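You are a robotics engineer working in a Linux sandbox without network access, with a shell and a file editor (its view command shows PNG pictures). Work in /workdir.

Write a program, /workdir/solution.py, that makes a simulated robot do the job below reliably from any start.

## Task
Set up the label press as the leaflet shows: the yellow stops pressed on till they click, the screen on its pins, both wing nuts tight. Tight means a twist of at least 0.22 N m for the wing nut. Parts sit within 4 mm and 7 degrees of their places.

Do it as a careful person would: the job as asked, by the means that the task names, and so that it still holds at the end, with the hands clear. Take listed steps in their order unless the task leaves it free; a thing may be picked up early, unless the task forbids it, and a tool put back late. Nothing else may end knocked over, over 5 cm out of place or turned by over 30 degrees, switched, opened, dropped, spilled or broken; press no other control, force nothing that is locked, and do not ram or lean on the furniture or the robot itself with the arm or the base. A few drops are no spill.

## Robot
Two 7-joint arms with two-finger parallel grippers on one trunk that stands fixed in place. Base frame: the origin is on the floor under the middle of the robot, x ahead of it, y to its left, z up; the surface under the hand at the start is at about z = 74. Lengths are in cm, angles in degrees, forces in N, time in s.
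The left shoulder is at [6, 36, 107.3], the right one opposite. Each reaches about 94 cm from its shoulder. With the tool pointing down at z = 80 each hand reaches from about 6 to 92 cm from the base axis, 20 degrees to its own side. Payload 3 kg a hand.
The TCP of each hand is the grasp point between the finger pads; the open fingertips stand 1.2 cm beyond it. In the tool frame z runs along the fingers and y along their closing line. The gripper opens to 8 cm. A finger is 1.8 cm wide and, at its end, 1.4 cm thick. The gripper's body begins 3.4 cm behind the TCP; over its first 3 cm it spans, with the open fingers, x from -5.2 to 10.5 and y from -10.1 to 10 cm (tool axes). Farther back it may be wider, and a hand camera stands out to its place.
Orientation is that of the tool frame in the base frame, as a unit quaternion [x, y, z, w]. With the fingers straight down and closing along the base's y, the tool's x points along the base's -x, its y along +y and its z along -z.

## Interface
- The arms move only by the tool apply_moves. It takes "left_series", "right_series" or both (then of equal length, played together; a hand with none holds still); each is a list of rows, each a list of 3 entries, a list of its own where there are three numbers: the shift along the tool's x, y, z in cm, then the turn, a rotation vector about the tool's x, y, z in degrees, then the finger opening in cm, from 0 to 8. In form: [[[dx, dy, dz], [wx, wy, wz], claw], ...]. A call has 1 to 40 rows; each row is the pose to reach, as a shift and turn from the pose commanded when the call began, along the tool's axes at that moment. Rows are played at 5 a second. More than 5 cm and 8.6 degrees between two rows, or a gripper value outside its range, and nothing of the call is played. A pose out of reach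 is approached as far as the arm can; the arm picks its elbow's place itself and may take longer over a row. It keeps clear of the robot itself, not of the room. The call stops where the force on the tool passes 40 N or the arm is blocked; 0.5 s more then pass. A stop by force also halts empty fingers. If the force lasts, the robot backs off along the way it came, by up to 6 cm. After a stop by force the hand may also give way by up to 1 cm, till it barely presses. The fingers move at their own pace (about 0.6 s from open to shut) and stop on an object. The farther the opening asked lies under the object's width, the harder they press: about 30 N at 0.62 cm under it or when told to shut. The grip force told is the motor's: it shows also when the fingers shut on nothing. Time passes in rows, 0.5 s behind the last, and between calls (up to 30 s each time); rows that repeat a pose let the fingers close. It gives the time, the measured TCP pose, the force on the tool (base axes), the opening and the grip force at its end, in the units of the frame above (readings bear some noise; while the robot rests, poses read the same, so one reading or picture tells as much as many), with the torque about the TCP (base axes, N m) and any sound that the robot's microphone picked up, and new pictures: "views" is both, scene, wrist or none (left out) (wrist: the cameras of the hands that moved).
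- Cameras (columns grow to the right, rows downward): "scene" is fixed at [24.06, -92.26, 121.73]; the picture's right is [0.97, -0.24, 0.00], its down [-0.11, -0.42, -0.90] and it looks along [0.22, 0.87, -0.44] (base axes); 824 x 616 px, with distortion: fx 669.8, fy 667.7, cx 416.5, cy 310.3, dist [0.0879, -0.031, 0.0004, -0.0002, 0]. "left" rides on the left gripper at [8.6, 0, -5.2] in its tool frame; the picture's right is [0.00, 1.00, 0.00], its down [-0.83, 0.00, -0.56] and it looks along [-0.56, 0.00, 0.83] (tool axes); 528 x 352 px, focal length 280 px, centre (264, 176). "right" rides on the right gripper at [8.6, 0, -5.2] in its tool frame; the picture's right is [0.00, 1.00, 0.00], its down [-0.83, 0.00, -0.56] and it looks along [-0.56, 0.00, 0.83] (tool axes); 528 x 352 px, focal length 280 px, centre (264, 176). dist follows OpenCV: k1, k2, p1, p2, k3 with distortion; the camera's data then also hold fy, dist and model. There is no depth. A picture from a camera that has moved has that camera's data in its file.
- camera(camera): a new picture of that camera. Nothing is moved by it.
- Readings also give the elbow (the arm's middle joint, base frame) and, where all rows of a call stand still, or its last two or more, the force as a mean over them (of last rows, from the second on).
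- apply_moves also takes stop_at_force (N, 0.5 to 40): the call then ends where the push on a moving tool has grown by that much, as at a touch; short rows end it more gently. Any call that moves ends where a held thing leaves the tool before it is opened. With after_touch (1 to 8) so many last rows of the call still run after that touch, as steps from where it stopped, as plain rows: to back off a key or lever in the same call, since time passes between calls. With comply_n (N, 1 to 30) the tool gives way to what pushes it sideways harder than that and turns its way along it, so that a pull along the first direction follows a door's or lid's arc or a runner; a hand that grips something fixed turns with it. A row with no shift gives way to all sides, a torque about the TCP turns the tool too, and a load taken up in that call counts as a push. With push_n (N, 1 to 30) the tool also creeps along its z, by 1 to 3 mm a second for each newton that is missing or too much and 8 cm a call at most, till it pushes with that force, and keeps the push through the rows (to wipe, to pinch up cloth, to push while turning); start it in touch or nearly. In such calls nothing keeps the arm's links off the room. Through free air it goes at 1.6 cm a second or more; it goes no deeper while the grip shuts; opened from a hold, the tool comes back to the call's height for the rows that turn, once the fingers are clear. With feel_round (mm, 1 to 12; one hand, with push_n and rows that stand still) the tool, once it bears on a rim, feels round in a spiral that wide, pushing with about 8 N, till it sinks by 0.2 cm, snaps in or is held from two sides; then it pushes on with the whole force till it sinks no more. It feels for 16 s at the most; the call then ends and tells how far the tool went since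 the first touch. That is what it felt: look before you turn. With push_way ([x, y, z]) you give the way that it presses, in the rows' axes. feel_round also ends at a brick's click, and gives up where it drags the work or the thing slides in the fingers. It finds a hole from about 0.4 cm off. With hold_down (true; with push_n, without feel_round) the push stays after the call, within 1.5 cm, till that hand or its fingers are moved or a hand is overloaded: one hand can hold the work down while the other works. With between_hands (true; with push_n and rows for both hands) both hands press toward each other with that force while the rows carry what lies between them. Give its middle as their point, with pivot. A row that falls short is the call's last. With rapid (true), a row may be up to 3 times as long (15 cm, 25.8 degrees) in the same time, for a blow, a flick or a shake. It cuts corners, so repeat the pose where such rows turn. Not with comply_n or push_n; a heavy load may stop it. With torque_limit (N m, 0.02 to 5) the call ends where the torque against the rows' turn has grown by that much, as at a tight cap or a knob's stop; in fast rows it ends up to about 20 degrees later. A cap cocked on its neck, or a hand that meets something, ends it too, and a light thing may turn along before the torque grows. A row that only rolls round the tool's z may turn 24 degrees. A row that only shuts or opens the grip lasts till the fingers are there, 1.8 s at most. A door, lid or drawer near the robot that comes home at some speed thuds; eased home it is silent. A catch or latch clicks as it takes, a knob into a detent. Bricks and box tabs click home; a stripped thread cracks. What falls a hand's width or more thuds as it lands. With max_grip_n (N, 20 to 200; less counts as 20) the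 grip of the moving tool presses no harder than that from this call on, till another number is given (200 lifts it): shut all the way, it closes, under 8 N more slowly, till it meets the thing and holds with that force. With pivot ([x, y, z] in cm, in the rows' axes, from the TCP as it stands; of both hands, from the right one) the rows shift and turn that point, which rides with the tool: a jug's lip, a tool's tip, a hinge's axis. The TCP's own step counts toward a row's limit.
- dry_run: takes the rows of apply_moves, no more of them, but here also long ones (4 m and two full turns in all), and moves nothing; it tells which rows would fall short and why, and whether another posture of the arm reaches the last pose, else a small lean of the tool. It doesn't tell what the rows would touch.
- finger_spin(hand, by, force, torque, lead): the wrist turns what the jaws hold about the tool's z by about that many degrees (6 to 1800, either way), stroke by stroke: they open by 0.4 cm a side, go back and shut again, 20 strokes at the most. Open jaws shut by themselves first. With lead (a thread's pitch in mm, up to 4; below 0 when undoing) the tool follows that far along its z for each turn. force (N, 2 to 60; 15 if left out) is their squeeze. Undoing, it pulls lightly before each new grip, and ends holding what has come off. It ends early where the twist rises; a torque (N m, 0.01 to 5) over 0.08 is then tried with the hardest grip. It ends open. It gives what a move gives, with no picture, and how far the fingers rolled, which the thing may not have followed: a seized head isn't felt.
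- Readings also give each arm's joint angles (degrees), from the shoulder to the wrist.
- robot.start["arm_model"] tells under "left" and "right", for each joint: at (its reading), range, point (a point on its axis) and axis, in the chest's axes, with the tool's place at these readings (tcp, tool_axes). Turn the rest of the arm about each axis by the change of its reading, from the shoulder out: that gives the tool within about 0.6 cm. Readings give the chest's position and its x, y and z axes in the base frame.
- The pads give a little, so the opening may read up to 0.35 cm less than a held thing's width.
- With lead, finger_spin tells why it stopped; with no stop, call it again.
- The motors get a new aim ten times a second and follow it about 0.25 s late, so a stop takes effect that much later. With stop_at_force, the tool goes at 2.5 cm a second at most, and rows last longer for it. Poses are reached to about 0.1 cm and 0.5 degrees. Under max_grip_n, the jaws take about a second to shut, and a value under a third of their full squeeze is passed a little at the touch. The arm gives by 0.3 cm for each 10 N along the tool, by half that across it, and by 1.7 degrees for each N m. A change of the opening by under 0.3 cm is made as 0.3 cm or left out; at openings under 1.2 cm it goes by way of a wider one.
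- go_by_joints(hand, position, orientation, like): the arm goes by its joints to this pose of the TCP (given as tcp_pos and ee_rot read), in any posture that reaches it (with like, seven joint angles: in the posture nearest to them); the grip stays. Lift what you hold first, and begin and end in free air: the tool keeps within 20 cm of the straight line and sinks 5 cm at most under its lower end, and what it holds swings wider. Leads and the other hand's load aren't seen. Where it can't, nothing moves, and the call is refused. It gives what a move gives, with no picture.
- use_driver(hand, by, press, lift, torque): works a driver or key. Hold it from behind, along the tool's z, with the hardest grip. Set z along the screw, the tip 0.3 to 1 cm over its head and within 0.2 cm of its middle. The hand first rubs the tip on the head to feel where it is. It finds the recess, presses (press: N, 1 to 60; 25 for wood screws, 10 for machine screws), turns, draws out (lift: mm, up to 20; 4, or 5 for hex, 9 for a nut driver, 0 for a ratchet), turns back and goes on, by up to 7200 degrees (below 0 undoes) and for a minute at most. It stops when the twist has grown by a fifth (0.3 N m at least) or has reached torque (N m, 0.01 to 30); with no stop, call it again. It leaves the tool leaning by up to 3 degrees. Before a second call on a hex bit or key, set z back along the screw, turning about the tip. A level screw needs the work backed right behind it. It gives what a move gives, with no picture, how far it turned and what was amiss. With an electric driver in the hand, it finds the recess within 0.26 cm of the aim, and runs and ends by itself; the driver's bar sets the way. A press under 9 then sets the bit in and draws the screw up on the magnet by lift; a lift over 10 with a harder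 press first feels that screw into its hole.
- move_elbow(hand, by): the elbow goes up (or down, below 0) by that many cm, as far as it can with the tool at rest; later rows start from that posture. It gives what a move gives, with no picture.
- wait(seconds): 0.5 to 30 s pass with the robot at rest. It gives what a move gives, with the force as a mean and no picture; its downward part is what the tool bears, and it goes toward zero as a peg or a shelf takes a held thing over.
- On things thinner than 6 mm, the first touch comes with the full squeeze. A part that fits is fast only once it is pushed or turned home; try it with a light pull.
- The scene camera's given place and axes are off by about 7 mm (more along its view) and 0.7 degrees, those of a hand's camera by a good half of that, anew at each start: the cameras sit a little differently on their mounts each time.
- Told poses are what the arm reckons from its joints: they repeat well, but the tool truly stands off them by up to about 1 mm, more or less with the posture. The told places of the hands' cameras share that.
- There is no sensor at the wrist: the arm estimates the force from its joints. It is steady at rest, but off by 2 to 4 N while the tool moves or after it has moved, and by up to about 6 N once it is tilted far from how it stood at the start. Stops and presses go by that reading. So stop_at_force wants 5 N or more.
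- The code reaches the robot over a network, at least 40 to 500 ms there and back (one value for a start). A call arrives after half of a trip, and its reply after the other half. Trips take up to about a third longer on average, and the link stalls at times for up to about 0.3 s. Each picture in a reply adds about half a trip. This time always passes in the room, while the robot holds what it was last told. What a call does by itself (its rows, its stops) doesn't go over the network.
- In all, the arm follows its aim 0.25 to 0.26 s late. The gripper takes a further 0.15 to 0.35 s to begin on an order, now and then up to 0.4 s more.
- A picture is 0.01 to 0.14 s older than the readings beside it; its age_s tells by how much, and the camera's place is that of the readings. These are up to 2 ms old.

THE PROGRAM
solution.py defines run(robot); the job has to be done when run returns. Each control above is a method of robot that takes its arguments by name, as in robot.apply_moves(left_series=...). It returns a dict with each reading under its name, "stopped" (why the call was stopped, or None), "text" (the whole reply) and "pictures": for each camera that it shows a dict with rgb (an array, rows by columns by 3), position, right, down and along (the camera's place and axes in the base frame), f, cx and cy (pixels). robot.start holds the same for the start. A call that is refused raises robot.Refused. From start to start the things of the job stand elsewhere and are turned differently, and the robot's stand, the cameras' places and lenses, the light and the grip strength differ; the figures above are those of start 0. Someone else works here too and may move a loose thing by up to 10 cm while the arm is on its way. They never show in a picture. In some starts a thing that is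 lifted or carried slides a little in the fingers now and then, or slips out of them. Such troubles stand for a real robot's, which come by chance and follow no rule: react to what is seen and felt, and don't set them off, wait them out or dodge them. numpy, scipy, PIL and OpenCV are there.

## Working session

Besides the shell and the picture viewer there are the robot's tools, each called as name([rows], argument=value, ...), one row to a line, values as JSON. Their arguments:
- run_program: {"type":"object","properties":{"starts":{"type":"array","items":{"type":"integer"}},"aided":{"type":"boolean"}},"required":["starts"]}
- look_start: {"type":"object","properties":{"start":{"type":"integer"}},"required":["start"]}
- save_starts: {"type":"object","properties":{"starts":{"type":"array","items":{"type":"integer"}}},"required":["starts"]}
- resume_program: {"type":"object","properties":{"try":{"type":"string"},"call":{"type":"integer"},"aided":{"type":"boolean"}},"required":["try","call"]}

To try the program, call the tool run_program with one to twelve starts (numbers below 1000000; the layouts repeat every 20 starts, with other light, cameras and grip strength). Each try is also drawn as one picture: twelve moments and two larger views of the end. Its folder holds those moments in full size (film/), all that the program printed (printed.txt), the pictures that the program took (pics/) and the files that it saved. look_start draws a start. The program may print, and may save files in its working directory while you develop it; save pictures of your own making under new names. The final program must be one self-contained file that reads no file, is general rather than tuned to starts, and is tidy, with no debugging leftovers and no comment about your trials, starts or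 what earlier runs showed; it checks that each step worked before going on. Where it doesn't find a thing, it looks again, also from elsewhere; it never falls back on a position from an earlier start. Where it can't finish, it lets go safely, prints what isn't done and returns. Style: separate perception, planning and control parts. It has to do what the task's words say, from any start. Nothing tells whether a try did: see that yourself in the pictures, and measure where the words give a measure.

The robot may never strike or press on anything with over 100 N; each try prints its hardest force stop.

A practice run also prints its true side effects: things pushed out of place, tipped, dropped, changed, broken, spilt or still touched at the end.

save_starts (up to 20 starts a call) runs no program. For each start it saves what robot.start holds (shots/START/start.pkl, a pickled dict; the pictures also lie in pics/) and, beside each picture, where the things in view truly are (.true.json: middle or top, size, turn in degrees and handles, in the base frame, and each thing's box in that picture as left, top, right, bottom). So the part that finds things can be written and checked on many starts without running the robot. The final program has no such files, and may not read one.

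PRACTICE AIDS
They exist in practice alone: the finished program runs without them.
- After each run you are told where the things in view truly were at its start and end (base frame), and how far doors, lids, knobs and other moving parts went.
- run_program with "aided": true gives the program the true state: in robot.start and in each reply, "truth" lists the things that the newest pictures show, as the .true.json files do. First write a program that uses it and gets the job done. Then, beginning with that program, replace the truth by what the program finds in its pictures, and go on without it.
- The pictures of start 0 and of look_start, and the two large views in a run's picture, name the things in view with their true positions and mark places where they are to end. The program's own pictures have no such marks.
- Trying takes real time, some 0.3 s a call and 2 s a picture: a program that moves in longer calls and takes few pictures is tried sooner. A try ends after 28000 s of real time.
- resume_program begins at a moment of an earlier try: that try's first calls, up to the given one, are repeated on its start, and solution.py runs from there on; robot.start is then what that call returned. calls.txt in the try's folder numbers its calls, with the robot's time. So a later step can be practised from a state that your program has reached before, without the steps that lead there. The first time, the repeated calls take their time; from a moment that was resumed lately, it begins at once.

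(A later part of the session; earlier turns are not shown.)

```bash
cd /workdir; cat src/40_planning.py src/42_planner.py
```

```text
# ======================================================================================
# Planning
# ======================================================================================

def tool_yaw(pose):
    return heading([pose[..., 1, 1] - pose[..., 0, 0], -pose[..., 1, 0] - pose[..., 0, 1]])


def split_turn(pose):
    """A tool's orientation as a heading and, after it, a lean (a level rotation vector)."""
    yaw = tool_yaw(pose)
    return yaw, rotation_vector(turn(z=-yaw) @ pose @ inverse(DOWN))


def tool_pose(position, yaw=0.0, pitch=0.0, roll=0.0):
    """The fingers point down and the camera looks along the heading. Pitch raises the camera's side."""
    return flat_pose(*position, yaw) @ turn(roll, pitch) @ DOWN


def viewing_pose(target, distance, yaw=0.0, pitch=0.0):
    """The tool's pose that has the target in the middle of its camera's picture."""
    return tool_pose(target, yaw, pitch) @ turn(*rotation_vector(MOUNT)) @ shift(z=-distance) @ inverse(MOUNT)


def path_between(start, goal, yaw_change=None, step=4.0, swing=7.5):
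    """Poses along a straight way, easing in and out."""
    (yaw, lean), (goal_yaw, goal_lean) = split_turn(start), split_turn(goal)
    yaw_change = wrap(goal_yaw - yaw) if yaw_change is None else yaw_change
    way = goal[:3, 3] - start[:3, 3]
    rows = max(np.linalg.norm(way) / step, np.hypot(yaw_change, 1.3 * np.linalg.norm(goal_lean - lean)) / swing)
    count = int(np.ceil(rows + 1e-6))
    speeds = np.ones(count) if count < 3 else np.r_[0.35, 0.7, np.ones(count - 2), 0.7, 0.35]
    return [tool_pose(start[:3, 3] + share * way, yaw + share * yaw_change) @ DOWN @ turn(*(lean + share * (goal_lean - lean))) @ DOWN
            for share in np.cumsum(speeds) / speeds.sum()]


class Kinematics:
    """An arm's joints. It works on many postures at once."""

    def __init__(self, model, chest):
        self.rest = np.array(model["at"], float)
        self.low, self.high = np.array(model["range"], float).T
        self.points = carry(chest, model["point"])
        self.axes = unit(np.array(model["axis"], float) @ chest[:3, :3].T)
        tool = shift(*model["tcp"])
        tool[:3, :3] = Rotation.from_matrix(np.array(model["tool_axes"], float).T).as_matrix()
        self.tool = chest @ tool
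        self.shoulder, self.middle, self.clockwise = self.points[0], (self.low + self.high) / 2, -np.sign(self.axes[6, 2])
        self.cross = np.cross(np.eye(3), self.axes[:, None])

    def links(self, joints):
        """How far each link has moved from its rest, as poses."""
        angles = np.radians(joints - self.rest)[..., None, None]
        turns = np.eye(3) + np.sin(angles) * self.cross + (1 - np.cos(angles)) * self.cross @ self.cross
        links = np.tile(np.eye(4), (len(joints), 7, 1, 1))
        links[..., :3, :3] = turns
        links[..., :3, 3] = self.points - (turns @ self.points[..., None])[..., 0]
        for joint in range(1, 7):
            links[:, joint] = links[:, joint - 1] @ links[:, joint]
        return links

    def bearing(self, pose):
        return heading((pose[..., :3, 3] - self.shoulder).T)

    def within(self, point, nearest, farthest):
        """The point, brought within these level distances of the shoulder."""
        away = point[:2] - self.shoulder[:2]
        return np.r_[self.shoulder[:2] + unit(away) * np.clip(np.linalg.norm(away), nearest, farthest), point[2]]

    def winding(self, pose):
        """How far clockwise the last joint stands from its middle, for this pose's heading with the tool pointing down."""
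        change = tool_yaw(pose) - tool_yaw(self.tool) - self.bearing(pose) + self.bearing(self.tool)
        return wrap((self.rest[6] - self.middle[6]) * self.clockwise - change)

    def yaw_change(self, start, goal):
        """The turn between two poses that keeps the last joint clear of its ends."""
        return self.winding(start) - self.winding(goal) + self.bearing(goal) - self.bearing(start)

    def postures(self, poses):
        """Elbow-up joint angles for these poses, and the room (degrees) that each leaves to the joints' ends."""
        poses = np.array(poses)
        joints = np.tile([0, 15, 0, 120, 0, 45, 0.0], (len(poses), 1))
        joints[:, 0] = self.bearing(poses) * np.sign(self.axes[0, 2])
        joints[:, 6] = self.middle[6] + self.winding(poses) * self.clockwise
        ease = np.array([1, 1, 0.3, 1, 1, 1, 1])
        for _ in range(24):
            links = self.links(joints)
            tools = links[:, 6] @ self.tool
            axes = (links[..., :3, :3] @ self.axes[..., None])[..., 0]
            points = (links[..., :3, :3] @ self.points[..., None])[..., 0] + links[..., :3, 3]
            twist = Rotation.from_matrix(poses[:, :3, :3] @ tools[:, :3, :3].transpose(0, 2, 1)).as_rotvec()
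            error = np.c_[(poses[:, :3, 3] - tools[:, :3, 3]) / 30, twist]
            jacobian = np.concatenate([np.cross(axes, tools[:, None, :3, 3] - points) / 30, axes], axis=2)
            eased = jacobian * ease[:, None]
            gram = jacobian.transpose(0, 2, 1) @ eased + 0.002 * np.eye(6)
            step = np.degrees(eased @ np.linalg.solve(gram, error[..., None]))[..., 0]
            joints += step / np.maximum(1, np.abs(step).max(1, keepdims=True) / 15)
            joints[:, 3] = np.maximum(joints[:, 3], 28)
        room = np.minimum(joints - self.low, self.high - joints).min(1)
        room = np.minimum(room, 2 * (joints[:, 3] - 28))
        return joints, np.where(np.linalg.norm(error, axis=1) < 0.015, room, -1.0)



# ---- Room for the hand ----

HAND_SKIN, WRIST_SKIN = HAND.skin(1.05), WRIST.skin(3.0)
BALL = unit(np.array([way for way in itertools.product((-1, -0.4, 0.4, 1), (-1, -0.4, 0.4, 1), (-1, 0))]))


@lru_cache(None)
def finger_skin(opening):
    return fingers(opening).skin(0.45)


def spread_over(poses, points):
    """The same points carried by each of many poses."""
    return points @ poses[:, :3, :3].transpose(0, 2, 1) + poses[:, None, :3, 3]


class Relief:
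    """The heights of all that stands on the table, widened by several margins."""

    CELL = 0.15
    MARGINS = (0.15, 0.45, 0.9, 1.5)
    COSTS = (12.0, 4.0, 1.0, 0.0)

    def __init__(self, scene, *left_out):
        self.low = scene.low
        self.size = ((scene.high - scene.low) / self.CELL).astype(int)
        heights = np.full(self.size, TABLE, np.float32)
        for shape, pose in scene.bodies(*left_out) + scene.clutter:
            for solid in shape.solids:
                self.add(heights, solid, pose)
        sizes = [2 * round(margin / self.CELL) + 1 for margin in self.MARGINS]
        self.levels = [cv2.dilate(heights, cv2.getStructuringElement(cv2.MORPH_ELLIPSE, (size, size))) for size in sizes]

    def cells(self, points):
        return np.clip(((points[..., :2] - self.low) / self.CELL + 0.5).astype(int), 0, self.size - 1)

    def add(self, heights, solid, pose):
        corners = self.cells(carry(pose, solid.corners))
        window = tuple(slice(low, high + 1) for low, high in zip(corners.min(0), corners.max(0)))
        points = self.low + self.CELL * np.moveaxis(np.mgrid[window], 0, 2)
        normals = solid.normals @ pose[:3, :3].T
        rise = np.where(np.abs(normals[:, 2]) < 1e-6, 1e-6, normals[:, 2])
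        crossings = (solid.offsets + normals @ pose[:3, 3] - points @ normals[:, :2].T) / rise
        top, bottom = crossings[..., rise > 0].min(2), crossings[..., rise < 0].max(2)
        heights[window] = np.maximum(heights[window], np.where(top >= bottom, top, TABLE))

    def gaps(self, points, levels=slice(None)):
        """For each margin, the least height of each set of points over what lies under them."""
        cells = self.cells(points) @ (self.size[1], 1)
        return np.array([(points[..., 2] - level.take(cells)).min(-1) for level in self.levels[levels]])

    def crowding(self, tools, openings):
        """What it costs to come down to each of these poses: nothing in the open, endless where the hand would strike."""
        body = self.gaps(spread_over(tools, HAND_SKIN), slice(1, None)) > 0.15
        body = body[[0, 0, 1, 2]] & (self.gaps(spread_over(tools, WRIST_SKIN), slice(3, None)) > 0.7)
        clear = [body & (self.gaps(spread_over(tools, finger_skin(round(opening, 1)))) > -0.03) for opening in openings]
        return np.where(clear, np.array(self.COSTS)[:, None], np.inf).min(1)

    def safe_height(self, tools, opening, load=()):
        """The least height at which all these poses pass over everything."""
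        points = [finger_skin(round(opening, 1))[::4], HAND_SKIN, WRIST_SKIN] + [carry(pose, shape.skin(1.0)) for shape, pose in load]
        tools = np.array(tools)
        return (tools[:, 2, 3] - self.gaps(spread_over(tools, np.vstack(points)), slice(3, None))[0]).max()


def strain(kinematics, relief, tools):
    """What it costs the arm to stand at each of these poses. It is loth to stretch, and to reach across the trunk."""
    joints, room = kinematics.postures(np.vstack([tools, shift(z=7) @ tools]))
    links, room = kinematics.links(joints[:len(tools)]), room.reshape(2, -1).min(0)
    elbow, wrist = [spread_over(links[:, joint], kinematics.points[joint][None]) for joint in (3, 5)]
    centres = np.concatenate([spread_over(tools, np.array([[0, 0, -20.0]])), wrist, 0.7 * wrist + 0.3 * elbow], axis=1)
    clear = relief.gaps((centres[:, :, None] + 6.5 * BALL).reshape(len(tools), -1, 3), slice(3, None))[0] > 1
    stretch = np.linalg.norm(tools[:, :2, 3] - kinematics.shoulder[:2], axis=1) - 70
    across = -np.sign(kinematics.shoulder[1]) * np.stack([tools[:, 1, 3], centres[:, 0, 1]]) - 16
    costs = np.maximum(0, 20 - room) ** 2 / 20 + 0.6 * np.maximum(0, stretch) + np.maximum(0, across.max(0)) ** 2 / 4
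    return np.where(clear & (room > 3), costs, np.inf)


# ---- Ways to bring a thing to its seat ----

@dataclass
class Hold:
    """An arm's grip on a thing at one place."""
    arm: object
    grip: Grip
    tool: np.ndarray
    opening: float
    cost: float


@dataclass
class Transfer:
    thing: Thing
    take: Hold
    give: Hold
    final: bool


def tool_poses(kind, pose, grip):
    """The ways to make a grip on a thing at this pose, with the hand above it and the fingers side by side."""
    tools = pose @ kind.turns[:1 if grip.rough else None] @ grip.pose
    tools = tools[tools[:, 2, 2] < -np.cos(np.radians(63))]
    skew = np.abs(tools[:, 2, 1])
    return tools[skew < min(0.45, skew.min(initial=1) + 0.1)]


def eased(tools, grip, shape):
    """Slanted poses made a little more upright: a thing that is set down so tips onto its base by itself."""
    for tool in tools:
        pitch = split_turn(tool)[1][1]
        lean = tool @ turn(y=-np.sign(pitch) * np.clip(abs(pitch) - 27, 0, 5))
        yield shift(z=shape.bottom(tool @ inverse(grip.pose)) - shape.bottom(lean @ inverse(grip.pose))) @ lean


def rough_grips(thing):
    """Grips from above at any heading. The thing may turn in them, so they only serve to bring it into the open."""
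    shape, grips = thing.kind.shape, []
    skin, tip = carry(thing.pose, shape.skin(0.15)), shift(z=FINGERTIP)
    low, high = skin[:, 2].min(), skin[:, 2].max()
    for yaw, aside, pitch in itertools.product(range(0, 360, 15), (0, 0.4, -0.4), (0, 20, -20)):
        height = max(low + 0.12, high - 1.4) + 0.3 * bool(pitch)
        tool = tool_pose((*thing.middle[:2], height), yaw, pitch) @ shift(x=aside) @ inverse(tip)
        points = carry(inverse(tool), skin)
        points = points[(np.abs(points[:, 0]) < 1.0) & (points[:, 2] < FINGERTIP + 0.1)]
        first, last = points[points[:, 1].argmin()], points[points[:, 1].argmax()]
        width, skew = last[1] - first[1], abs(last[0] - first[0])
        if width < 7:
            pose = inverse(thing.pose) @ tool @ shift(y=(first[1] + last[1]) / 2)
            grips.append(Grip(pose, width, 10 * abs(aside) + 0.3 * abs(pitch) + 5 * skew / width, rough=True))
    return grips


def least_costs(holds, further=lambda way: 0.0):
    """For each place, the cost of its best hold and of all that follows on that."""
    costs = {}
    for (place, *way), hold in holds.items():
        costs[place] = min(costs.get(place, np.inf), hold.cost + further(tuple(way)))
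    return costs


class Planner:
    """Plans the moves of one thing. It may be set down on the way, to be turned over or to change hands."""

    TRANSFER_COST = 14.0
    SPARES, SPARE_COSTS = np.array([1.6, 0.8, 0.45]), np.array([0.0, 2.0, 8.0])

    def __init__(self, scene, arms, thing, failed=(), ignored=None):
        self.scene, self.arms, self.thing, self.kind, self.failed = scene, arms, thing, thing.kind, failed
        self.relief = Relief(scene, thing, ignored)

    def holds(self, poses, grips, giving=False):
        """The best hold on the thing for each pose, arm and grip."""
        best = {}
        for number, grip in enumerate(grips):
            options = [(place, tool) for place, pose in enumerate(poses) for tool in tool_poses(self.kind, pose, grip)]
            if not options:
                continue
            places, tools = map(np.array, zip(*options))
            if giving:
                tools = np.array(list(eased(tools, grip, self.kind.shape)))
            openings = np.minimum(8, grip.width + self.SPARES)
            costs = self.relief.crowding(tools, openings) + self.SPARE_COSTS[:, None]
            free = np.isfinite(costs.min(0))
            if not free.any():
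                continue
            places, tools, costs = places[free], tools[free], costs[:, free]
            for arm in self.arms:
                totals = costs.min(0) + grip.cost + strain(arm.kinematics, self.relief, tools) + self.mistrust(arm, tools)
                for index in np.argsort(-totals)[np.isinf(totals).sum():]:
                    opening = openings[costs[:, index].argmin()]
                    best[places[index], arm, number] = Hold(arm, grip, tools[index], opening, totals[index])
        return best

    def mistrust(self, arm, tools):
        """Poses like those that went wrong cost more, and so does a camera that looks back at the robot."""
        costs = 0.3 * tools[:, 0, 0] + 0.3
        for hold in self.failed:
            near = np.linalg.norm(tools[:, :3, 3] - hold.tool[:3, 3], axis=1) < 2
            costs = costs + 15 * (hold.arm is arm) * near * (np.abs(tools - hold.tool)[:, :3, :3].max((1, 2)) < 0.4)
        return costs

    def spots(self, count, avoided=None):
        """Roomy places on the bare table, well apart and not far from the press."""
        points = self.scene.bare
        taken = np.uint8(self.relief.levels[0] < TABLE + 0.05)
        room = cv2.distanceTransform(taken, cv2.DIST_L2, 3)[tuple(self.relief.cells(points).T)] * Relief.CELL
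        room = np.minimum(room, [self.scene.margin(point) - 2 for point in points]) - self.kind.shape.radius
        merit = np.minimum(room, 5) - 0.07 * np.linalg.norm(points - self.scene.press[:2, 3], axis=1)
        merit = np.where(room > 1.2, merit - 0.04 * np.linalg.norm(points - self.thing.pose[:2, 3], axis=1), -np.inf)
        if avoided is not None:
            merit[np.linalg.norm(points - avoided.middle[:2], axis=1) < 18] = -np.inf
        spots = []
        while len(spots) < count and np.isfinite(merit.max()):
            spots.append(points[merit.argmax()])
            merit[np.linalg.norm(points - spots[-1], axis=1) < 11] = -np.inf
        return spots

    def stations(self, count):
        """Poses at which the thing may be set down."""
        poses = []
        for spot, stance in itertools.product(self.spots(count), self.kind.stances):
            if stance.steady and not (stance.pose[2, 2] < -0.9):
                yaws = range(0, 360, 30) if stance.span else [0]
                poses += [flat_pose(*spot, TABLE, yaw) @ stance.pose for yaw in yaws]
        return poses

    def toward(self, goal):
        """The next transfer on the cheapest way to the goal, or None."""
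        start, finish = [self.holds([pose], self.kind.grips) for pose in (self.thing.level, goal)]
        for hold in finish.values():
            if hold.tool[2, 2] > -0.99:
                hold.cost += np.inf if self.kind is NUTS else 25 + 50 * (hold.tool[2, 2] > -0.9)
        if not start or not finish:
            return None
        least = min(hold.cost for hold in start.values()) + min(hold.cost for hold in finish.values())
        for count, extra in ((0, 12), (2, 45), (8, np.inf)):
            cost, transfer = self.cheapest(start, finish, self.stations(count))
            if cost < least + extra:
                return transfer
        return None

    def cheapest(self, start, finish, stations):
        takes, gives = [self.holds(stations, self.kind.grips, giving) for giving in (False, True)]
        onward = {key[1:]: (hold.cost, hold, True) for key, hold in finish.items()}
        for _ in range(3):
            values = least_costs(takes, lambda way: onward.get(way, [np.inf])[0])
            for (place, *way), hold in gives.items():
                cost = hold.cost + self.TRANSFER_COST + values.get(place, np.inf)
                if cost < onward.get(tuple(way), [np.inf])[0]:
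                    onward[tuple(way)] = cost, hold, False
        ways = [(hold.cost + onward[key[1:]][0], hold, *onward[key[1:]][1:]) for key, hold in start.items() if key[1:] in onward]
        cost, *transfer = min(ways, key=lambda way: way[0], default=[np.inf])
        return cost, Transfer(self.thing, *transfer) if transfer else None

    def takes(self):
        """Holds on the thing where it is, the best first; rough ones if there are no others."""
        holds = self.holds([self.thing.level], self.kind.grips) or self.holds([self.thing.pose], rough_grips(self.thing))
        return sorted(holds.values(), key=lambda hold: hold.cost)

    def put_down(self, arm, grip, pose, avoided=None):
        """The best hold for setting the thing on a free spot, the same way up as at this pose and easy to take again; or None."""
        stance = pose if grip.rough else come_to_rest(self.kind, pose, 0.0)
        stance = shift(*-carry(stance, self.kind.shape.middle)[:2], -self.kind.shape.bottom(stance)) @ stance
        poses = [flat_pose(*spot, TABLE, yaw) @ stance for spot in self.spots(5, avoided) for yaw in range(0, 360, 30)]
        onward = least_costs(self.holds(poses, self.kind.grips))
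        ways = [(hold.cost + onward.get(place, 100) + 0.03 * np.linalg.norm(hold.tool[:3, 3] - pose[:3, 3]), hold)
                for (place, *_), hold in self.holds(poses, [grip]).items() if hold.arm is arm]
        return min(ways, key=lambda way: way[0], default=(np.inf, None))[1]

    def aside(self, avoided=None):
        """A transfer to a free spot, or None."""
        for take in self.takes()[:8]:
            give = self.put_down(take.arm, take.grip, self.thing.pose, avoided)
            if give:
                return Transfer(self.thing, take, give, False)
        return None


def next_transfer(scene, arms, things, goal, failed):
    """What to move so that one of these things gets to the goal: itself if it can be, else what is in its way."""
    for choose in (lambda planner: planner.toward(goal), Planner.aside):
        for thing in things:
            transfer = choose(Planner(scene, arms, thing, failed))
            if transfer:
                return transfer
    for thing in things:
        for other in [] if Planner(scene, arms, thing, failed).takes() else scene.neighbours(thing, 14):
            if Planner(scene, arms, thing, failed, other).takes():
                transfer = Planner(scene, arms, other, failed).aside(thing)
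                if transfer:
                    return transfer
    return None
```

```bash
cd /workdir; cat src/44_routes.py src/50_control.py
```

```text
# ---- Routes and vantage points ----

def at_height(pose, height):
    return shift(z=height - pose[2, 3]) @ pose


def route(kinematics, relief, start, goal, opening, load=(), clearance=2.0):
    """Poses from start to goal: up, over everything with the fingers pointing down, and down again."""
    stops = [start, goal]
    if abs(kinematics.yaw_change(start, goal)) > 40 or np.linalg.norm(start[:2, 3] - goal[:2, 3]) > 20:
        stops[1:1] = [tool_pose(kinematics.within(pose[:3, 3], 0, 79), tool_yaw(pose)) for pose in stops]
    across = [start.copy()] + [pose for a, b in zip(stops, stops[1:]) for pose in path_between(a, b, kinematics.yaw_change(a, b), 3.4)]
    nearest = min(37.0, *(np.linalg.norm(pose[:2, 3] - kinematics.shoulder[:2]) for pose in stops))
    for pose in across:
        pose[:3, 3] = kinematics.within(pose[:3, 3], nearest, np.inf)
    height = relief.safe_height(across, opening, load) + clearance
    across = [at_height(pose, max(height, pose[2, 3])) for pose in across]
    return path_between(start, across[0]) + across[1:] + path_between(across[-1], goal)


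def vantage(scene, arms, target, yaws, distance, pitches):
    """The easiest arm and pose for a clear look at a point, or None. What is named first is preferred."""
    relief, best = Relief(scene), (np.inf, None)
    choices = list(itertools.product(enumerate(yaws), enumerate(pitches), enumerate((distance, distance + 6))))
    tools = np.array([viewing_pose(target, away, yaw, pitch) for (_, yaw), (_, pitch), (_, away) in choices])
    costs = np.array([0.5 * a + 2 * b + 3 * c for (a, _), (b, _), (c, _) in choices])
    costs += relief.crowding(shift(z=-2) @ tools, [8.0])[0]
    costs += [20 * any(shape.hides(carry(inverse(pose), [target]), carry(inverse(pose) @ tool, MOUNT[:3, 3]))[0]
                       for shape, pose in scene.bodies() if shape.distance(carry(inverse(pose), target)) > 0) for tool in tools]
    for rank, arm in enumerate(arms):
        totals = costs + strain(arm.kinematics, relief, tools) + 4 * rank
        if totals.min() < best[0]:
            best = totals.min(), (arm, tools[totals.argmin()])
    return best[1]

# ======================================================================================
# Control
# ======================================================================================

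class Setback(Exception):
    """A step did not go as planned."""


class Lost(Setback):
    """A thing is not where it was thought to be."""

    def __init__(self, thing, around=None):
        super().__init__(f"the {thing.kind.name} is not where it was")
        self.thing, self.around = thing, thing.middle if around is None else around


class Arm:
    """One arm. It keeps track of the pose that it was last told, since all moves count from that."""

    def __init__(self, robot, side):
        self.robot, self.side = robot, side
        self.outward = 1 if side == "left" else -1
        self.camera = Camera()
        chest = shift(*robot.start["chest position"])
        chest[:3, :3] = np.array(robot.start["chest axes"]).T
        self.kinematics = Kinematics(robot.start["arm_model"][side], chest)
        self.skew, self.heard = np.zeros(3), ""
        self.read(robot.start)
        self.pose, self.opening = self.measured.copy(), min(8.0, self.gap)

    def read(self, reply):
        self.measured = shift(*(reply[self.side + "_tcp_pos"] + self.skew))
        self.measured[:3, :3] = Rotation.from_quat(reply[self.side + "_ee_rot"]).as_matrix()
        self.gap = reply[self.side + "_finger_gap"]
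        self.joints = np.array(reply[self.side + "_joint angles"])
        self.heard += str(reply.get("heard") or "")
        return reply.get("stopped")

    def rebase(self, offset):
        """Shifts all of this arm's poses, so that both arms agree on where things are."""
        self.camera.bias = shift(*offset) @ self.camera.bias
        self.skew, self.pose, self.measured = self.skew + offset, shift(*offset) @ self.pose, shift(*offset) @ self.measured

    def play(self, poses, **options):
        """Goes through the poses. Gives what stopped the tool, or None."""
        for first in range(0, len(poses), 40):
            part = poses[first:first + 40]
            moves = inverse(self.pose) @ part
            rows = [[move[:3, 3].tolist(), rotation_vector(move).tolist(), float(self.opening)] for move in moves]
            try:
                stopped = self.read(self.robot.apply_moves(**{self.side + "_series": rows}, **options))
            except self.robot.Refused as refusal:
                raise Setback(f"a move was refused: {refusal}")
            self.pose = part[-1]
            if stopped or not self.arrived(3.0, 10.0):
                self.pose = self.measured.copy()
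                return stopped or "out of reach"
        return None

    def arrived(self, distance=0.5, angle=2.0):
        miss = pose_error(inverse(self.pose) @ self.measured)
        return np.linalg.norm(miss[:3]) < distance and np.linalg.norm(miss[3:]) < angle

    def travel(self, poses):
        """Goes through free air. Over a long way small errors add up, and they are made good at its end."""
        stopped = self.play([part for a, b in zip([self.pose] + poses, poses) for part in path_between(a, b, None, 4.8, 8.3)])
        if not stopped and not self.arrived():
            goal = self.pose
            self.read(self.robot.wait(seconds=0.5))
            self.pose = self.measured.copy()
            stopped = self.play(path_between(self.pose, goal))
        if stopped or not self.arrived():
            self.pose = self.measured.copy()
            raise Setback(f"the {self.side} arm did not get through")

    def move(self, goal, step=4.0):
        self.travel(path_between(self.pose, goal, self.kinematics.yaw_change(self.pose, goal), step))

    def raise_elbow(self):
        """The elbow sags as the wrist rolls, and that takes up the arm's reach."""
        if abs(self.joints[2]) > 25:
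            with suppress(self.robot.Refused):
                self.read(self.robot.move_elbow(hand=self.side, by=20))

    def set_opening(self, opening):
        self.opening = float(np.clip(opening, 0, 8))
        self.play([self.pose])

    def probe(self, poses, force):
        """Goes up or down through the poses till a touch. True if there was one."""
        stopped = self.play(poses, stop_at_force=force)
        if stopped and "row's line" in stopped:
            height = self.measured[2, 3]
            self.pose = at_height(min(poses, key=lambda pose: abs(pose[2, 3] - height)), height)
        return bool(stopped)

    def lower(self, goal, force, slow=0.6, tries=3):
        """Comes gently down to a pose, slowly over the last stretch. Gives how far above it a touch held the tool."""
        near = shift(z=slow) @ goal
        for _ in range(tries):
            before = self.pose
            poses = path_between(before, near, step=0.45) if before[2, 3] > near[2, 3] else []
            poses += path_between(poses[-1] if poses else before, goal, step=0.1)
            touched = self.probe(poses or [goal], force)
            if not touched or self.pose[2, 3] > before[2, 3] - 0.08 or self.pose[2, 3] < goal[2, 3] + 0.3:
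                break
        return self.measured[2, 3] - goal[2, 3]

    def relax(self):
        """Stops pushing."""
        self.play(path_between(self.pose, self.measured))

    def spin(self, axis, angle, step, **options):
        """Turns clockwise about an upright axis through a point. Gives what stopped the tool, or None."""
        centre = shift(*axis)
        return self.play([centre @ turn(z=-part) @ inverse(centre) @ self.pose for part in spread(0, angle, step)[1:]], **options)

    def release(self, opening):
        """Lets go and draws the fingers straight up."""
        self.relax()
        self.set_opening(opening)
        self.move(shift(z=3.0) @ self.pose, step=1.0)

    def look(self):
        """A new picture. The camera's place also tells most finely where the tool stands."""
        view = View(self.robot.camera(camera=self.side)["pictures"][self.side], self.camera, self.gap)
        change = 0.5 * (view.tool[:3, 3] - self.measured[:3, 3])
        self.skew = self.skew + change
        self.measured[:3, 3] += change
        self.pose = view.tool
        return view
```

```bash
cd /workdir; cat src/52_job.py src/54_fitter.py src/58_run.py
```

```text
class Workplace:
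    """Both arms, of which one works while the other waits aside, and what they have seen."""

    SURVEY = [(40, 56, 22), (64, 54, 15), (64, 32, 15), (40, 32, 22), (40, 8, 22), (64, 8, 15)]
    TOUR = [(0, 25, 2, 26), (-45, -5, 0, 22), (40, 0, 3, 24), (90, 0, 12, 22), (125, 25, 4, 24), (170, 0, 3, 22)]
    NOOKS = [(0, 0), (17, 10), (17, -10)]
    SWINGS = (0, 20, -20)

    def __init__(self, robot):
        self.arms = [Arm(robot, "left"), Arm(robot, "right")]
        self.scene, self.working, self.overlooks = None, None, 0

    def by_readiness(self):
        return sorted(self.arms, key=lambda arm: arm is not self.working)

    def go(self, arm, goal, load=None):
        """Brings the tool to a pose over all that is in the way."""
        if self.working is not arm:
            self.park()
            self.working = arm
        if self.scene is None:
            return arm.move(goal)
        relief = Relief(self.scene, load and load.thing)
        bodies, clearance = ([(load.thing.kind.shape, load.pose)], 2.0) if load else ([], 3.0)
        arm.travel(route(arm.kinematics, relief, arm.pose, goal, arm.opening, bodies, clearance))
        arm.raise_elbow()

    def park(self):
        arm = self.working
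        if arm is not None:
            self.go(arm, tool_pose((42, 58 * arm.outward, 103)))
            self.working = None

    def look_from(self, arm, pose):
        """A picture from a pose, in a list that is empty if the arm does not get there."""
        try:
            self.go(arm, pose)
        except Setback:
            return []
        return [arm.look()]

    def overlook(self):
        """Pictures of the whole table, at other angles than the last time."""
        yaw = self.SWINGS[self.overlooks % len(self.SWINGS)]
        self.overlooks += 1
        return [view for arm in self.by_readiness() for x, y, pitch in self.SURVEY
                for view in self.look_from(arm, tool_pose((x, y * arm.outward, 102.5), yaw, pitch))]

    def tour(self, arm, press, swing):
        """Pictures of the press from many sides."""
        views = []
        for yaw, pitch, ahead, distance in self.TOUR:
            poses = [viewing_pose(carry(press, (ahead, aside * arm.outward, 2)), distance, swing - arm.outward * yaw, pitch * share)
                     for aside in (0, 4, 8, 12) for share in (1, 0.4, 0)]
            poses = [pose for pose, room in zip(poses, arm.kinematics.postures(poses)[1]) if room > 8]
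            views += self.look_from(arm, poses[0]) if poses else []
        return views

    def find_press(self):
        """The press's rough pose, and the pictures that it was found in."""
        views = []
        for _ in self.SWINGS:
            views += self.overlook()
            for arm in self.arms:
                arm.camera.table_colour = table_colour([view for view in views if view.camera is arm.camera])
            found = Chart(views, (20, -45), (100, 45), 0.5).find(PRESSES.stances[0].patches, TABLE, np.arange(-45, 46, 3), 20)
            if found:
                return found[0][1], views
        raise Setback("the press is not in sight")

    def adjust(self, arm):
        """Corrects an arm's camera by the press. Gives the press's pose as that arm reckons it."""
        views = []
        for swing in self.SWINGS:
            views += self.tour(arm, self.scene.press, swing)
            pose = calibrate(arm.camera, views, self.scene.press)
            if pose is not None:
                return pose
            arm.camera.correction = np.eye(4)
        raise Setback("the pictures of the press do not agree")

    def get_to_know(self):
        """Finds the press, corrects both cameras by it, and finds all the rest."""
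        for arm in self.arms:
            self.working = arm
            arm.move(at_height(arm.pose, 104))
            self.park()
        press, views = self.find_press()
        self.scene = Scene(press)
        self.scene.survey(views)
        sightings = {arm: self.adjust(arm) for arm in self.by_readiness()}
        mean = sum(sightings.values()) / 2
        self.scene = Scene(flat_pose(*mean[:2, 3], TABLE, heading(mean[:, 0])))
        for arm, pose in sightings.items():
            arm.rebase(self.scene.press[:3, 3] - pose[:3, 3])
        self.scene.survey([view.renewed() for view in views])

    def look_at(self, target, yaws, distance, pitches):
        """A picture of a point, in a list that is empty if no arm gets there."""
        choice = vantage(self.scene, self.by_readiness(), target, yaws, distance, pitches)
        return self.look_from(*choice) if choice else []

    def look_near(self, kind, around):
        """Looks for a missing thing on the table and on the press near a point. True if it is there."""
        views = []
        for yaw in (0, 70, -70):
            views += self.look_at(around, yaw + np.array([0, 20, -20, 40, -40, 180]), 31, (25, 12, 0))
            if len(views) > 1 and self.scene.detect(kind, views, around, 16):
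                return True
        return bool(views) and self.scene.detect(kind, views, around, 16, Scene.LEVELS)

    def find_again(self, kind, around=None):
        """Looks for a missing thing near a point, then all over the table, and then on and behind the press."""
        if around is not None and self.look_near(kind, around):
            return
        self.scene.survey(self.overlook())
        for x, y in self.NOOKS:
            if not self.scene.missing(kind) or self.look_near(kind, carry(self.scene.press, (x, y, 2))):
                return

    def inspect(self, thing):
        """Looks at a stop's end, to tell which way its hole points. True if that is the other way than was thought."""
        axis = thing.pose[:3, 2]
        yaws = [heading(axis) + back + aside for aside in (0, 20, -20, 40, -40) for back in (0, 180)]
        views = self.look_at(thing.middle, yaws, 19, (-8, 4) if abs(axis[2]) < 0.5 else (20, 8))
        if views:
            self.recheck(thing, views)
        return axis @ thing.pose[:3, 2] < 0

    def recheck(self, thing, views):
        """Brings a loose thing's pose up to date."""
        others = self.scene.bodies(thing)
        seen = settle(views, thing.kind, thing.pose, others, 0.5 + 0.15 * thing.kind.shape.radius)
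        if seen.quality < Scene.SURE:
            raise Lost(thing)
        thing.pose, thing.quality = seen.pose, seen.quality
        orient(thing, views, others)

    def confirm(self, part):
        """True if a part is seen where it was put: from where the hand is, or else from either side."""
        def shown(views):
            pose, quality = fit_pose(views, part.kind.shape, part.pose, freedom(0.2, 0.2), self.scene.bodies(part), (5, 3, 2, 2))
            return quality > 0.42 and np.linalg.norm(pose[:3, 3] - part.pose[:3, 3]) < 0.5

        return shown([self.working.look()]) or any(
            shown(self.look_at(part.middle, yaw + np.array([0, 30, -30]), 16 + part.kind.shape.radius, (10, 0))) for yaw in (60, -60))


@dataclass
class Load:
    """A thing in a hand: how it was taken, its pose in the tool frame and a picture of it then, and how it has slid since."""
    thing: Thing
    hold: Hold
    taken: np.ndarray
    view: View
    slide: np.ndarray = field(default_factory=lambda: np.eye(4))

    @property
    def pose(self):
        return self.slide @ self.taken


class Fitter:
    """Takes the parts one by one and fits them."""

    ROUNDS = 30
    HOVER = 6.0
    TOUCH = 8.0
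    SEARCH = np.vstack([(0, 0), circle(0.2, 6), circle(0.4, 10)])

    def __init__(self, place):
        self.place, self.scene = place, place.scene
        self.failed, self.load = [], None

    def install(self, seat):
        """Fits one part, with new tries after each setback."""
        trouble = None
        for _ in range(self.ROUNDS):
            try:
                if trouble:
                    self.recover(trouble)
                    trouble = None
                if self.scene.occupant(seat):
                    return self.finish(self.scene.occupant(seat))
                self.advance(seat)
            except Setback as setback:
                trouble = setback
        raise trouble or Setback(f"the {seat.kind.name} could not be brought to its place")

    def advance(self, seat):
        """Makes the next transfer on the way to filling a seat."""
        if not self.scene.loose(seat.kind):
            self.place.find_again(seat.kind)
        transfer = next_transfer(self.scene, self.place.by_readiness(), self.scene.loose(seat.kind),
                                 self.scene.press @ seat.pose, self.failed)
        if transfer is None:
            self.scene.survey(self.place.overlook())
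            raise Setback(f"no {seat.kind.name} was found where it can be taken")
        if transfer.thing.kind is STOPS and transfer.thing.certainty < 1 and not transfer.take.grip.rough:
            if self.place.inspect(transfer.thing):
                return
        with self.trying(transfer.take):
            self.take(transfer.thing, transfer.take)
        with self.trying(transfer.give):
            if transfer.final:
                self.mount(transfer.give, seat)
            else:
                self.set_down(transfer.give)

    def finish(self, part):
        """A stop has clicked by now. A nut is yet to be tightened, and any other part to be seen in its place."""
        if part.kind is NUTS:
            Wrench(self.place.working, part.pose).tighten()
        elif part.kind is not STOPS and not self.place.confirm(part):
            raise Lost(part)

    @contextmanager
    def trying(self, hold):
        """A hold that ends in a setback is remembered, so that others are tried first."""
        self.failed.append(hold)
        yield
        self.failed.pop()

    def recover(self, trouble):
        """Frees the hand, and finds what went astray."""
        lost = trouble if isinstance(trouble, Lost) else None
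        if self.load:
            try:
                self.put_away()
            except Lost as slipped:
                lost = slipped
        if lost:
            self.scene.forget(lost.thing)
            self.place.find_again(lost.thing.kind, lost.around)

    def put_away(self):
        """Sets what is in the hand on a free spot."""
        load, arm = self.load, self.load.hold.arm
        self.check_grip()
        planner = Planner(self.scene, [arm], load.thing, self.failed)
        hold = planner.put_down(arm, load.hold.grip, arm.pose @ inverse(load.hold.grip.pose)) or load.hold
        load.thing.certainty = 0.0
        with self.trying(hold):
            self.set_down(hold, 3.0)

    # ---- Taking and carrying ----

    def take(self, thing, hold):
        """Looks at the thing on the way down to it, grips it, and notes how it sits in the hand."""
        arm, kind, others = hold.arm, thing.kind, self.scene.bodies(thing)
        planned = hold.tool @ inverse(hold.grip.pose)
        thing.pose, arm.opening = planned, hold.opening
        self.place.go(arm, shift(z=self.HOVER) @ hold.tool)
        views = [arm.look()]
        self.place.recheck(thing, views)

        def aim():
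            return (thing.pose if hold.grip.rough else thing.level) @ hold.grip.pose

        if np.abs(aim() - hold.tool)[:3, :3].max() > 0.4:
            raise Setback(f"the {kind.name} lies turned another way")
        if arm.lower(shift(z=2.4) @ aim(), self.TOUCH, slow=0) > 0.4:
            raise Lost(thing)
        views.append(arm.look())
        spin = kind.spin(thing.pose)
        thing.pose, quality = fit_pose(views, kind.shape, thing.pose, freedom(0.3, 0.3, 0.15, yaw=spin), others)
        if quality < Scene.SURE:
            raise Lost(thing)
        feel = 0.45 * (kind is WASHERS or len(kind.rolls(thing.pose)) > 1)
        if arm.lower(shift(z=-feel) @ aim(), self.TOUCH, slow=0.6 + feel) > feel + 0.3:
            arm.release(hold.opening)
            raise Lost(thing)
        if feel:
            arm.play([at_height(arm.pose, arm.measured[2, 3] + 0.03)])
        arm.set_opening(0)
        if not (arm.gap > 0.5 if hold.grip.rough else -0.6 < arm.gap - hold.grip.width < 0.3):
            arm.release(hold.opening)
            raise Lost(thing)
        view = arm.look()
        miss = carry(inverse(view.tool), aim()[:3, 3])
        pose = view.tool @ shift(miss[0], 0, miss[2]) @ inverse(aim()) @ thing.pose
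        if spin and not hold.grip.rough:
            pose = fit_pose([view], kind.shape, pose, freedom(0.2, 0.2, yaw=spin / 2), others, (6, 4, 3, 2))[0]
        self.load = Load(thing, hold, inverse(view.tool) @ pose, view)

    def check_grip(self):
        """Makes sure that the fingers still hold something."""
        load, arm = self.load, self.load.hold.arm
        if arm.gap < 0.25:
            self.load = None
            raise Lost(load.thing, np.r_[arm.pose[:2, 3], TABLE + 1])

    def carry_to(self, tool):
        load, arm = self.load, self.load.hold.arm
        try:
            self.place.go(arm, tool, load)
        except Setback:
            arm.read(arm.robot.wait(seconds=1.0))
            self.check_grip()
            raise

    def look_at_load(self):
        """A picture, which also tells whether the load has slid."""
        self.check_grip()
        load, shape = self.load, self.load.thing.kind.shape
        view = load.hold.arm.look()
        load.slide = slide_between(load.view, view, shape, load.taken)
        view.load = [(shape, view.tool @ load.pose)]
        return view

    def set_down(self, hold, leeway=1.3):
        """Puts the load on the table. It may meet it this much sooner than expected."""
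        load, arm, kind = self.load, hold.arm, self.load.thing.kind
        self.carry_to(shift(z=self.HOVER) @ hold.tool)
        self.look_at_load()
        tool = hold.tool @ inverse(load.slide)
        tool = shift(z=TABLE - kind.shape.bottom(tool @ load.pose)) @ tool
        short = arm.lower(shift(z=-0.15) @ tool, self.TOUCH)
        self.check_grip()
        if short > leeway:
            self.scene.rule_out(tool[:3, 3])
            raise Setback(f"the spot for the {kind.name} is taken")
        load.thing.pose, self.load = come_to_rest(kind, arm.measured @ load.pose, TABLE), None
        arm.release(hold.opening)

    # ---- Fitting ----

    def mount(self, hold, seat):
        """Looks at the press on the way down to the seat, and brings the load home."""
        load, arm, thing = self.load, hold.arm, self.load.thing
        target = inverse(self.scene.press) @ hold.tool @ inverse(hold.grip.pose)
        if seat.kind is NUTS:
            target = target @ turn(z=arm.kinematics.winding(hold.tool) + Wrench.REACH)
        self.carry_to(shift(z=seat.guided + 5.0) @ self.scene.press @ target @ inverse(load.pose))
        views = [self.look_at_load()]
        if seat.kind is NUTS and abs(rotation_vector(load.slide)[1]) > 3:
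            raise Setback("the wing nut has tilted in the fingers")
        if arm.lower(shift(z=seat.guided + 1.2) @ self.scene.press @ target @ inverse(load.pose), self.TOUCH, slow=0) > 0.4:
            raise Setback(f"the way to the {thing.kind.name}'s place is blocked")
        views.append(self.look_at_load())
        press = fit_pose(views, PRESS, self.scene.press, freedom(0.3, 0.3, 0.2, yaw=0.3), self.scene.bodies(thing)[1:])[0]
        if not any(self.insert(shift(*offset) @ press @ target, seat) for offset in self.SEARCH):
            raise Setback(f"the {thing.kind.name} does not go into its place")
        thing.pose, thing.seat, self.load = self.scene.press @ target, seat, None
        if seat.kind is not NUTS:
            arm.release(hold.opening)

    def insert(self, home, seat):
        """One try at bringing the load to this pose. True if it went."""
        arm, tool = self.load.hold.arm, home @ inverse(self.load.pose)
        above = shift(z=seat.guided + 0.4) @ tool
        clear = at_height(arm.pose, above[2, 3])
        arm.play(path_between(arm.pose, clear, step=0.45) + path_between(clear, above))
        self.check_grip()
        arm.pose = arm.measured.copy()
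        if seat.kind is NUTS:
            arm.lower(tool, self.TOUCH, seat.guided, tries=2)
            return Wrench(arm, home).engage()
        if seat.kind is SQUEEGEES and not self.dip_corner(home, seat.guided):
            return False
        arm.heard = ""
        short = arm.lower(tool, self.TOUCH, seat.guided)
        if 0.25 < short < seat.guided - 0.35:
            short = arm.lower(tool, 18, seat.guided)
        self.check_grip()
        return short < 0.7 and self.press_home(arm) if seat.kind is STOPS else short < 0.5

    def dip_corner(self, home, depth):
        """Starts a blade in its slot: one corner first, along to the slot's end, then the other. True if it is in."""
        arm, back = self.load.hold.arm, inverse(self.load.pose)

        def tool(end, along, tilt, height=-0.7):
            corner = shift(x=end * SQUEEGEE.corners[:, 0].max())
            return home @ shift(end * along, 0, depth + height) @ corner @ turn(y=end * tilt) @ inverse(corner) @ back

        end = min((1, -1), key=lambda end: tool(end, 0, 7)[2, 2])
        arm.move(tool(end, -0.5, 7, 0.4))
        if arm.lower(tool(end, -0.5, 7), self.TOUCH, slow=1.1) > 0.4:
            return False
        arm.play(path_between(arm.pose, tool(end, 0.25, 7), step=0.15) + [tool(end, 0.25, tilt) for tilt in spread(6, 0, 0.75)]
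                 + [tool(end, 0.05, 0, -1.0)], stop_at_force=25)
        return True

    @staticmethod
    def press_home(arm):
        """Pushes a stop till it clicks."""
        for force in (28, 35):
            if "snap" not in arm.heard:
                arm.lower(shift(z=-1.3) @ arm.pose, force, slow=1.3, tries=1)
        return "snap" in arm.heard


class Wrench:
    """Turns a wing nut down its stud."""

    REACH = 100.0
    TORQUE = 0.5

    def __init__(self, arm, nut):
        self.arm, self.axis = arm, nut[:3, 3]

    def engage(self):
        """Starts the held nut on its thread. True if a light pull then shows it to be fast."""
        arm = self.arm
        arm.play([shift(z=-0.12) @ arm.measured])
        jammed = arm.spin(self.axis, 2 * self.REACH, 8, torque_limit=self.TORQUE)
        arm.relax()
        start = arm.pose
        fast = arm.probe(path_between(start, shift(z=0.6) @ start, step=0.1), 8)
        if fast and not jammed:
            arm.play([start])
            return True
        arm.spin(self.axis, -self.REACH - arm.kinematics.winding(arm.pose), 8)
        return False

    def stroke(self, angle, step):
        """True if the nut's twist stopped the stroke."""
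        return "torque" in (self.arm.spin(self.arm.pose[:3, 3], angle, step, torque_limit=self.TORQUE) or "")

    def tighten(self):
        """The open fingers push the wings round, half a turn at a time, till the twist stops them twice in a row."""
        arm, play = self.arm, 67.0
        arm.set_opening(5.4)
        arm.move(tool_pose(self.axis + (0, 0, FINGERTIP + 0.6), tool_yaw(arm.pose)))
        for _ in range(18):
            wound = arm.kinematics.winding(arm.pose)
            back = play + 180 * (wound - play > 40)
            arm.spin(arm.pose[:3, 3], -back, 22)
            arm.set_opening(2.2)
            if self.stroke(self.REACH - wound + back, 12) and self.stroke(45, 3):
                return arm.release(3.2)
            arm.set_opening(5.4)
            play = 20.0
        arm.release(5.4)
        raise Setback("the wing nut does not get tight")


def run(robot):
    place, fitter, left = Workplace(robot), None, list(SEATS)
    try:
        place.get_to_know()
        fitter = Fitter(place)
        while left:
            fitter.install(left[0])
            left.pop(0)
        print("The press is set up.")
    except Setback as setback:
        print(f"Stopped, as {setback}. Not done: {', '.join(seat.kind.name for seat in left)}.")
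    for _ in range(3):
        with suppress(Setback):
            if fitter and fitter.load:
                fitter.put_away()
            place.park()
```

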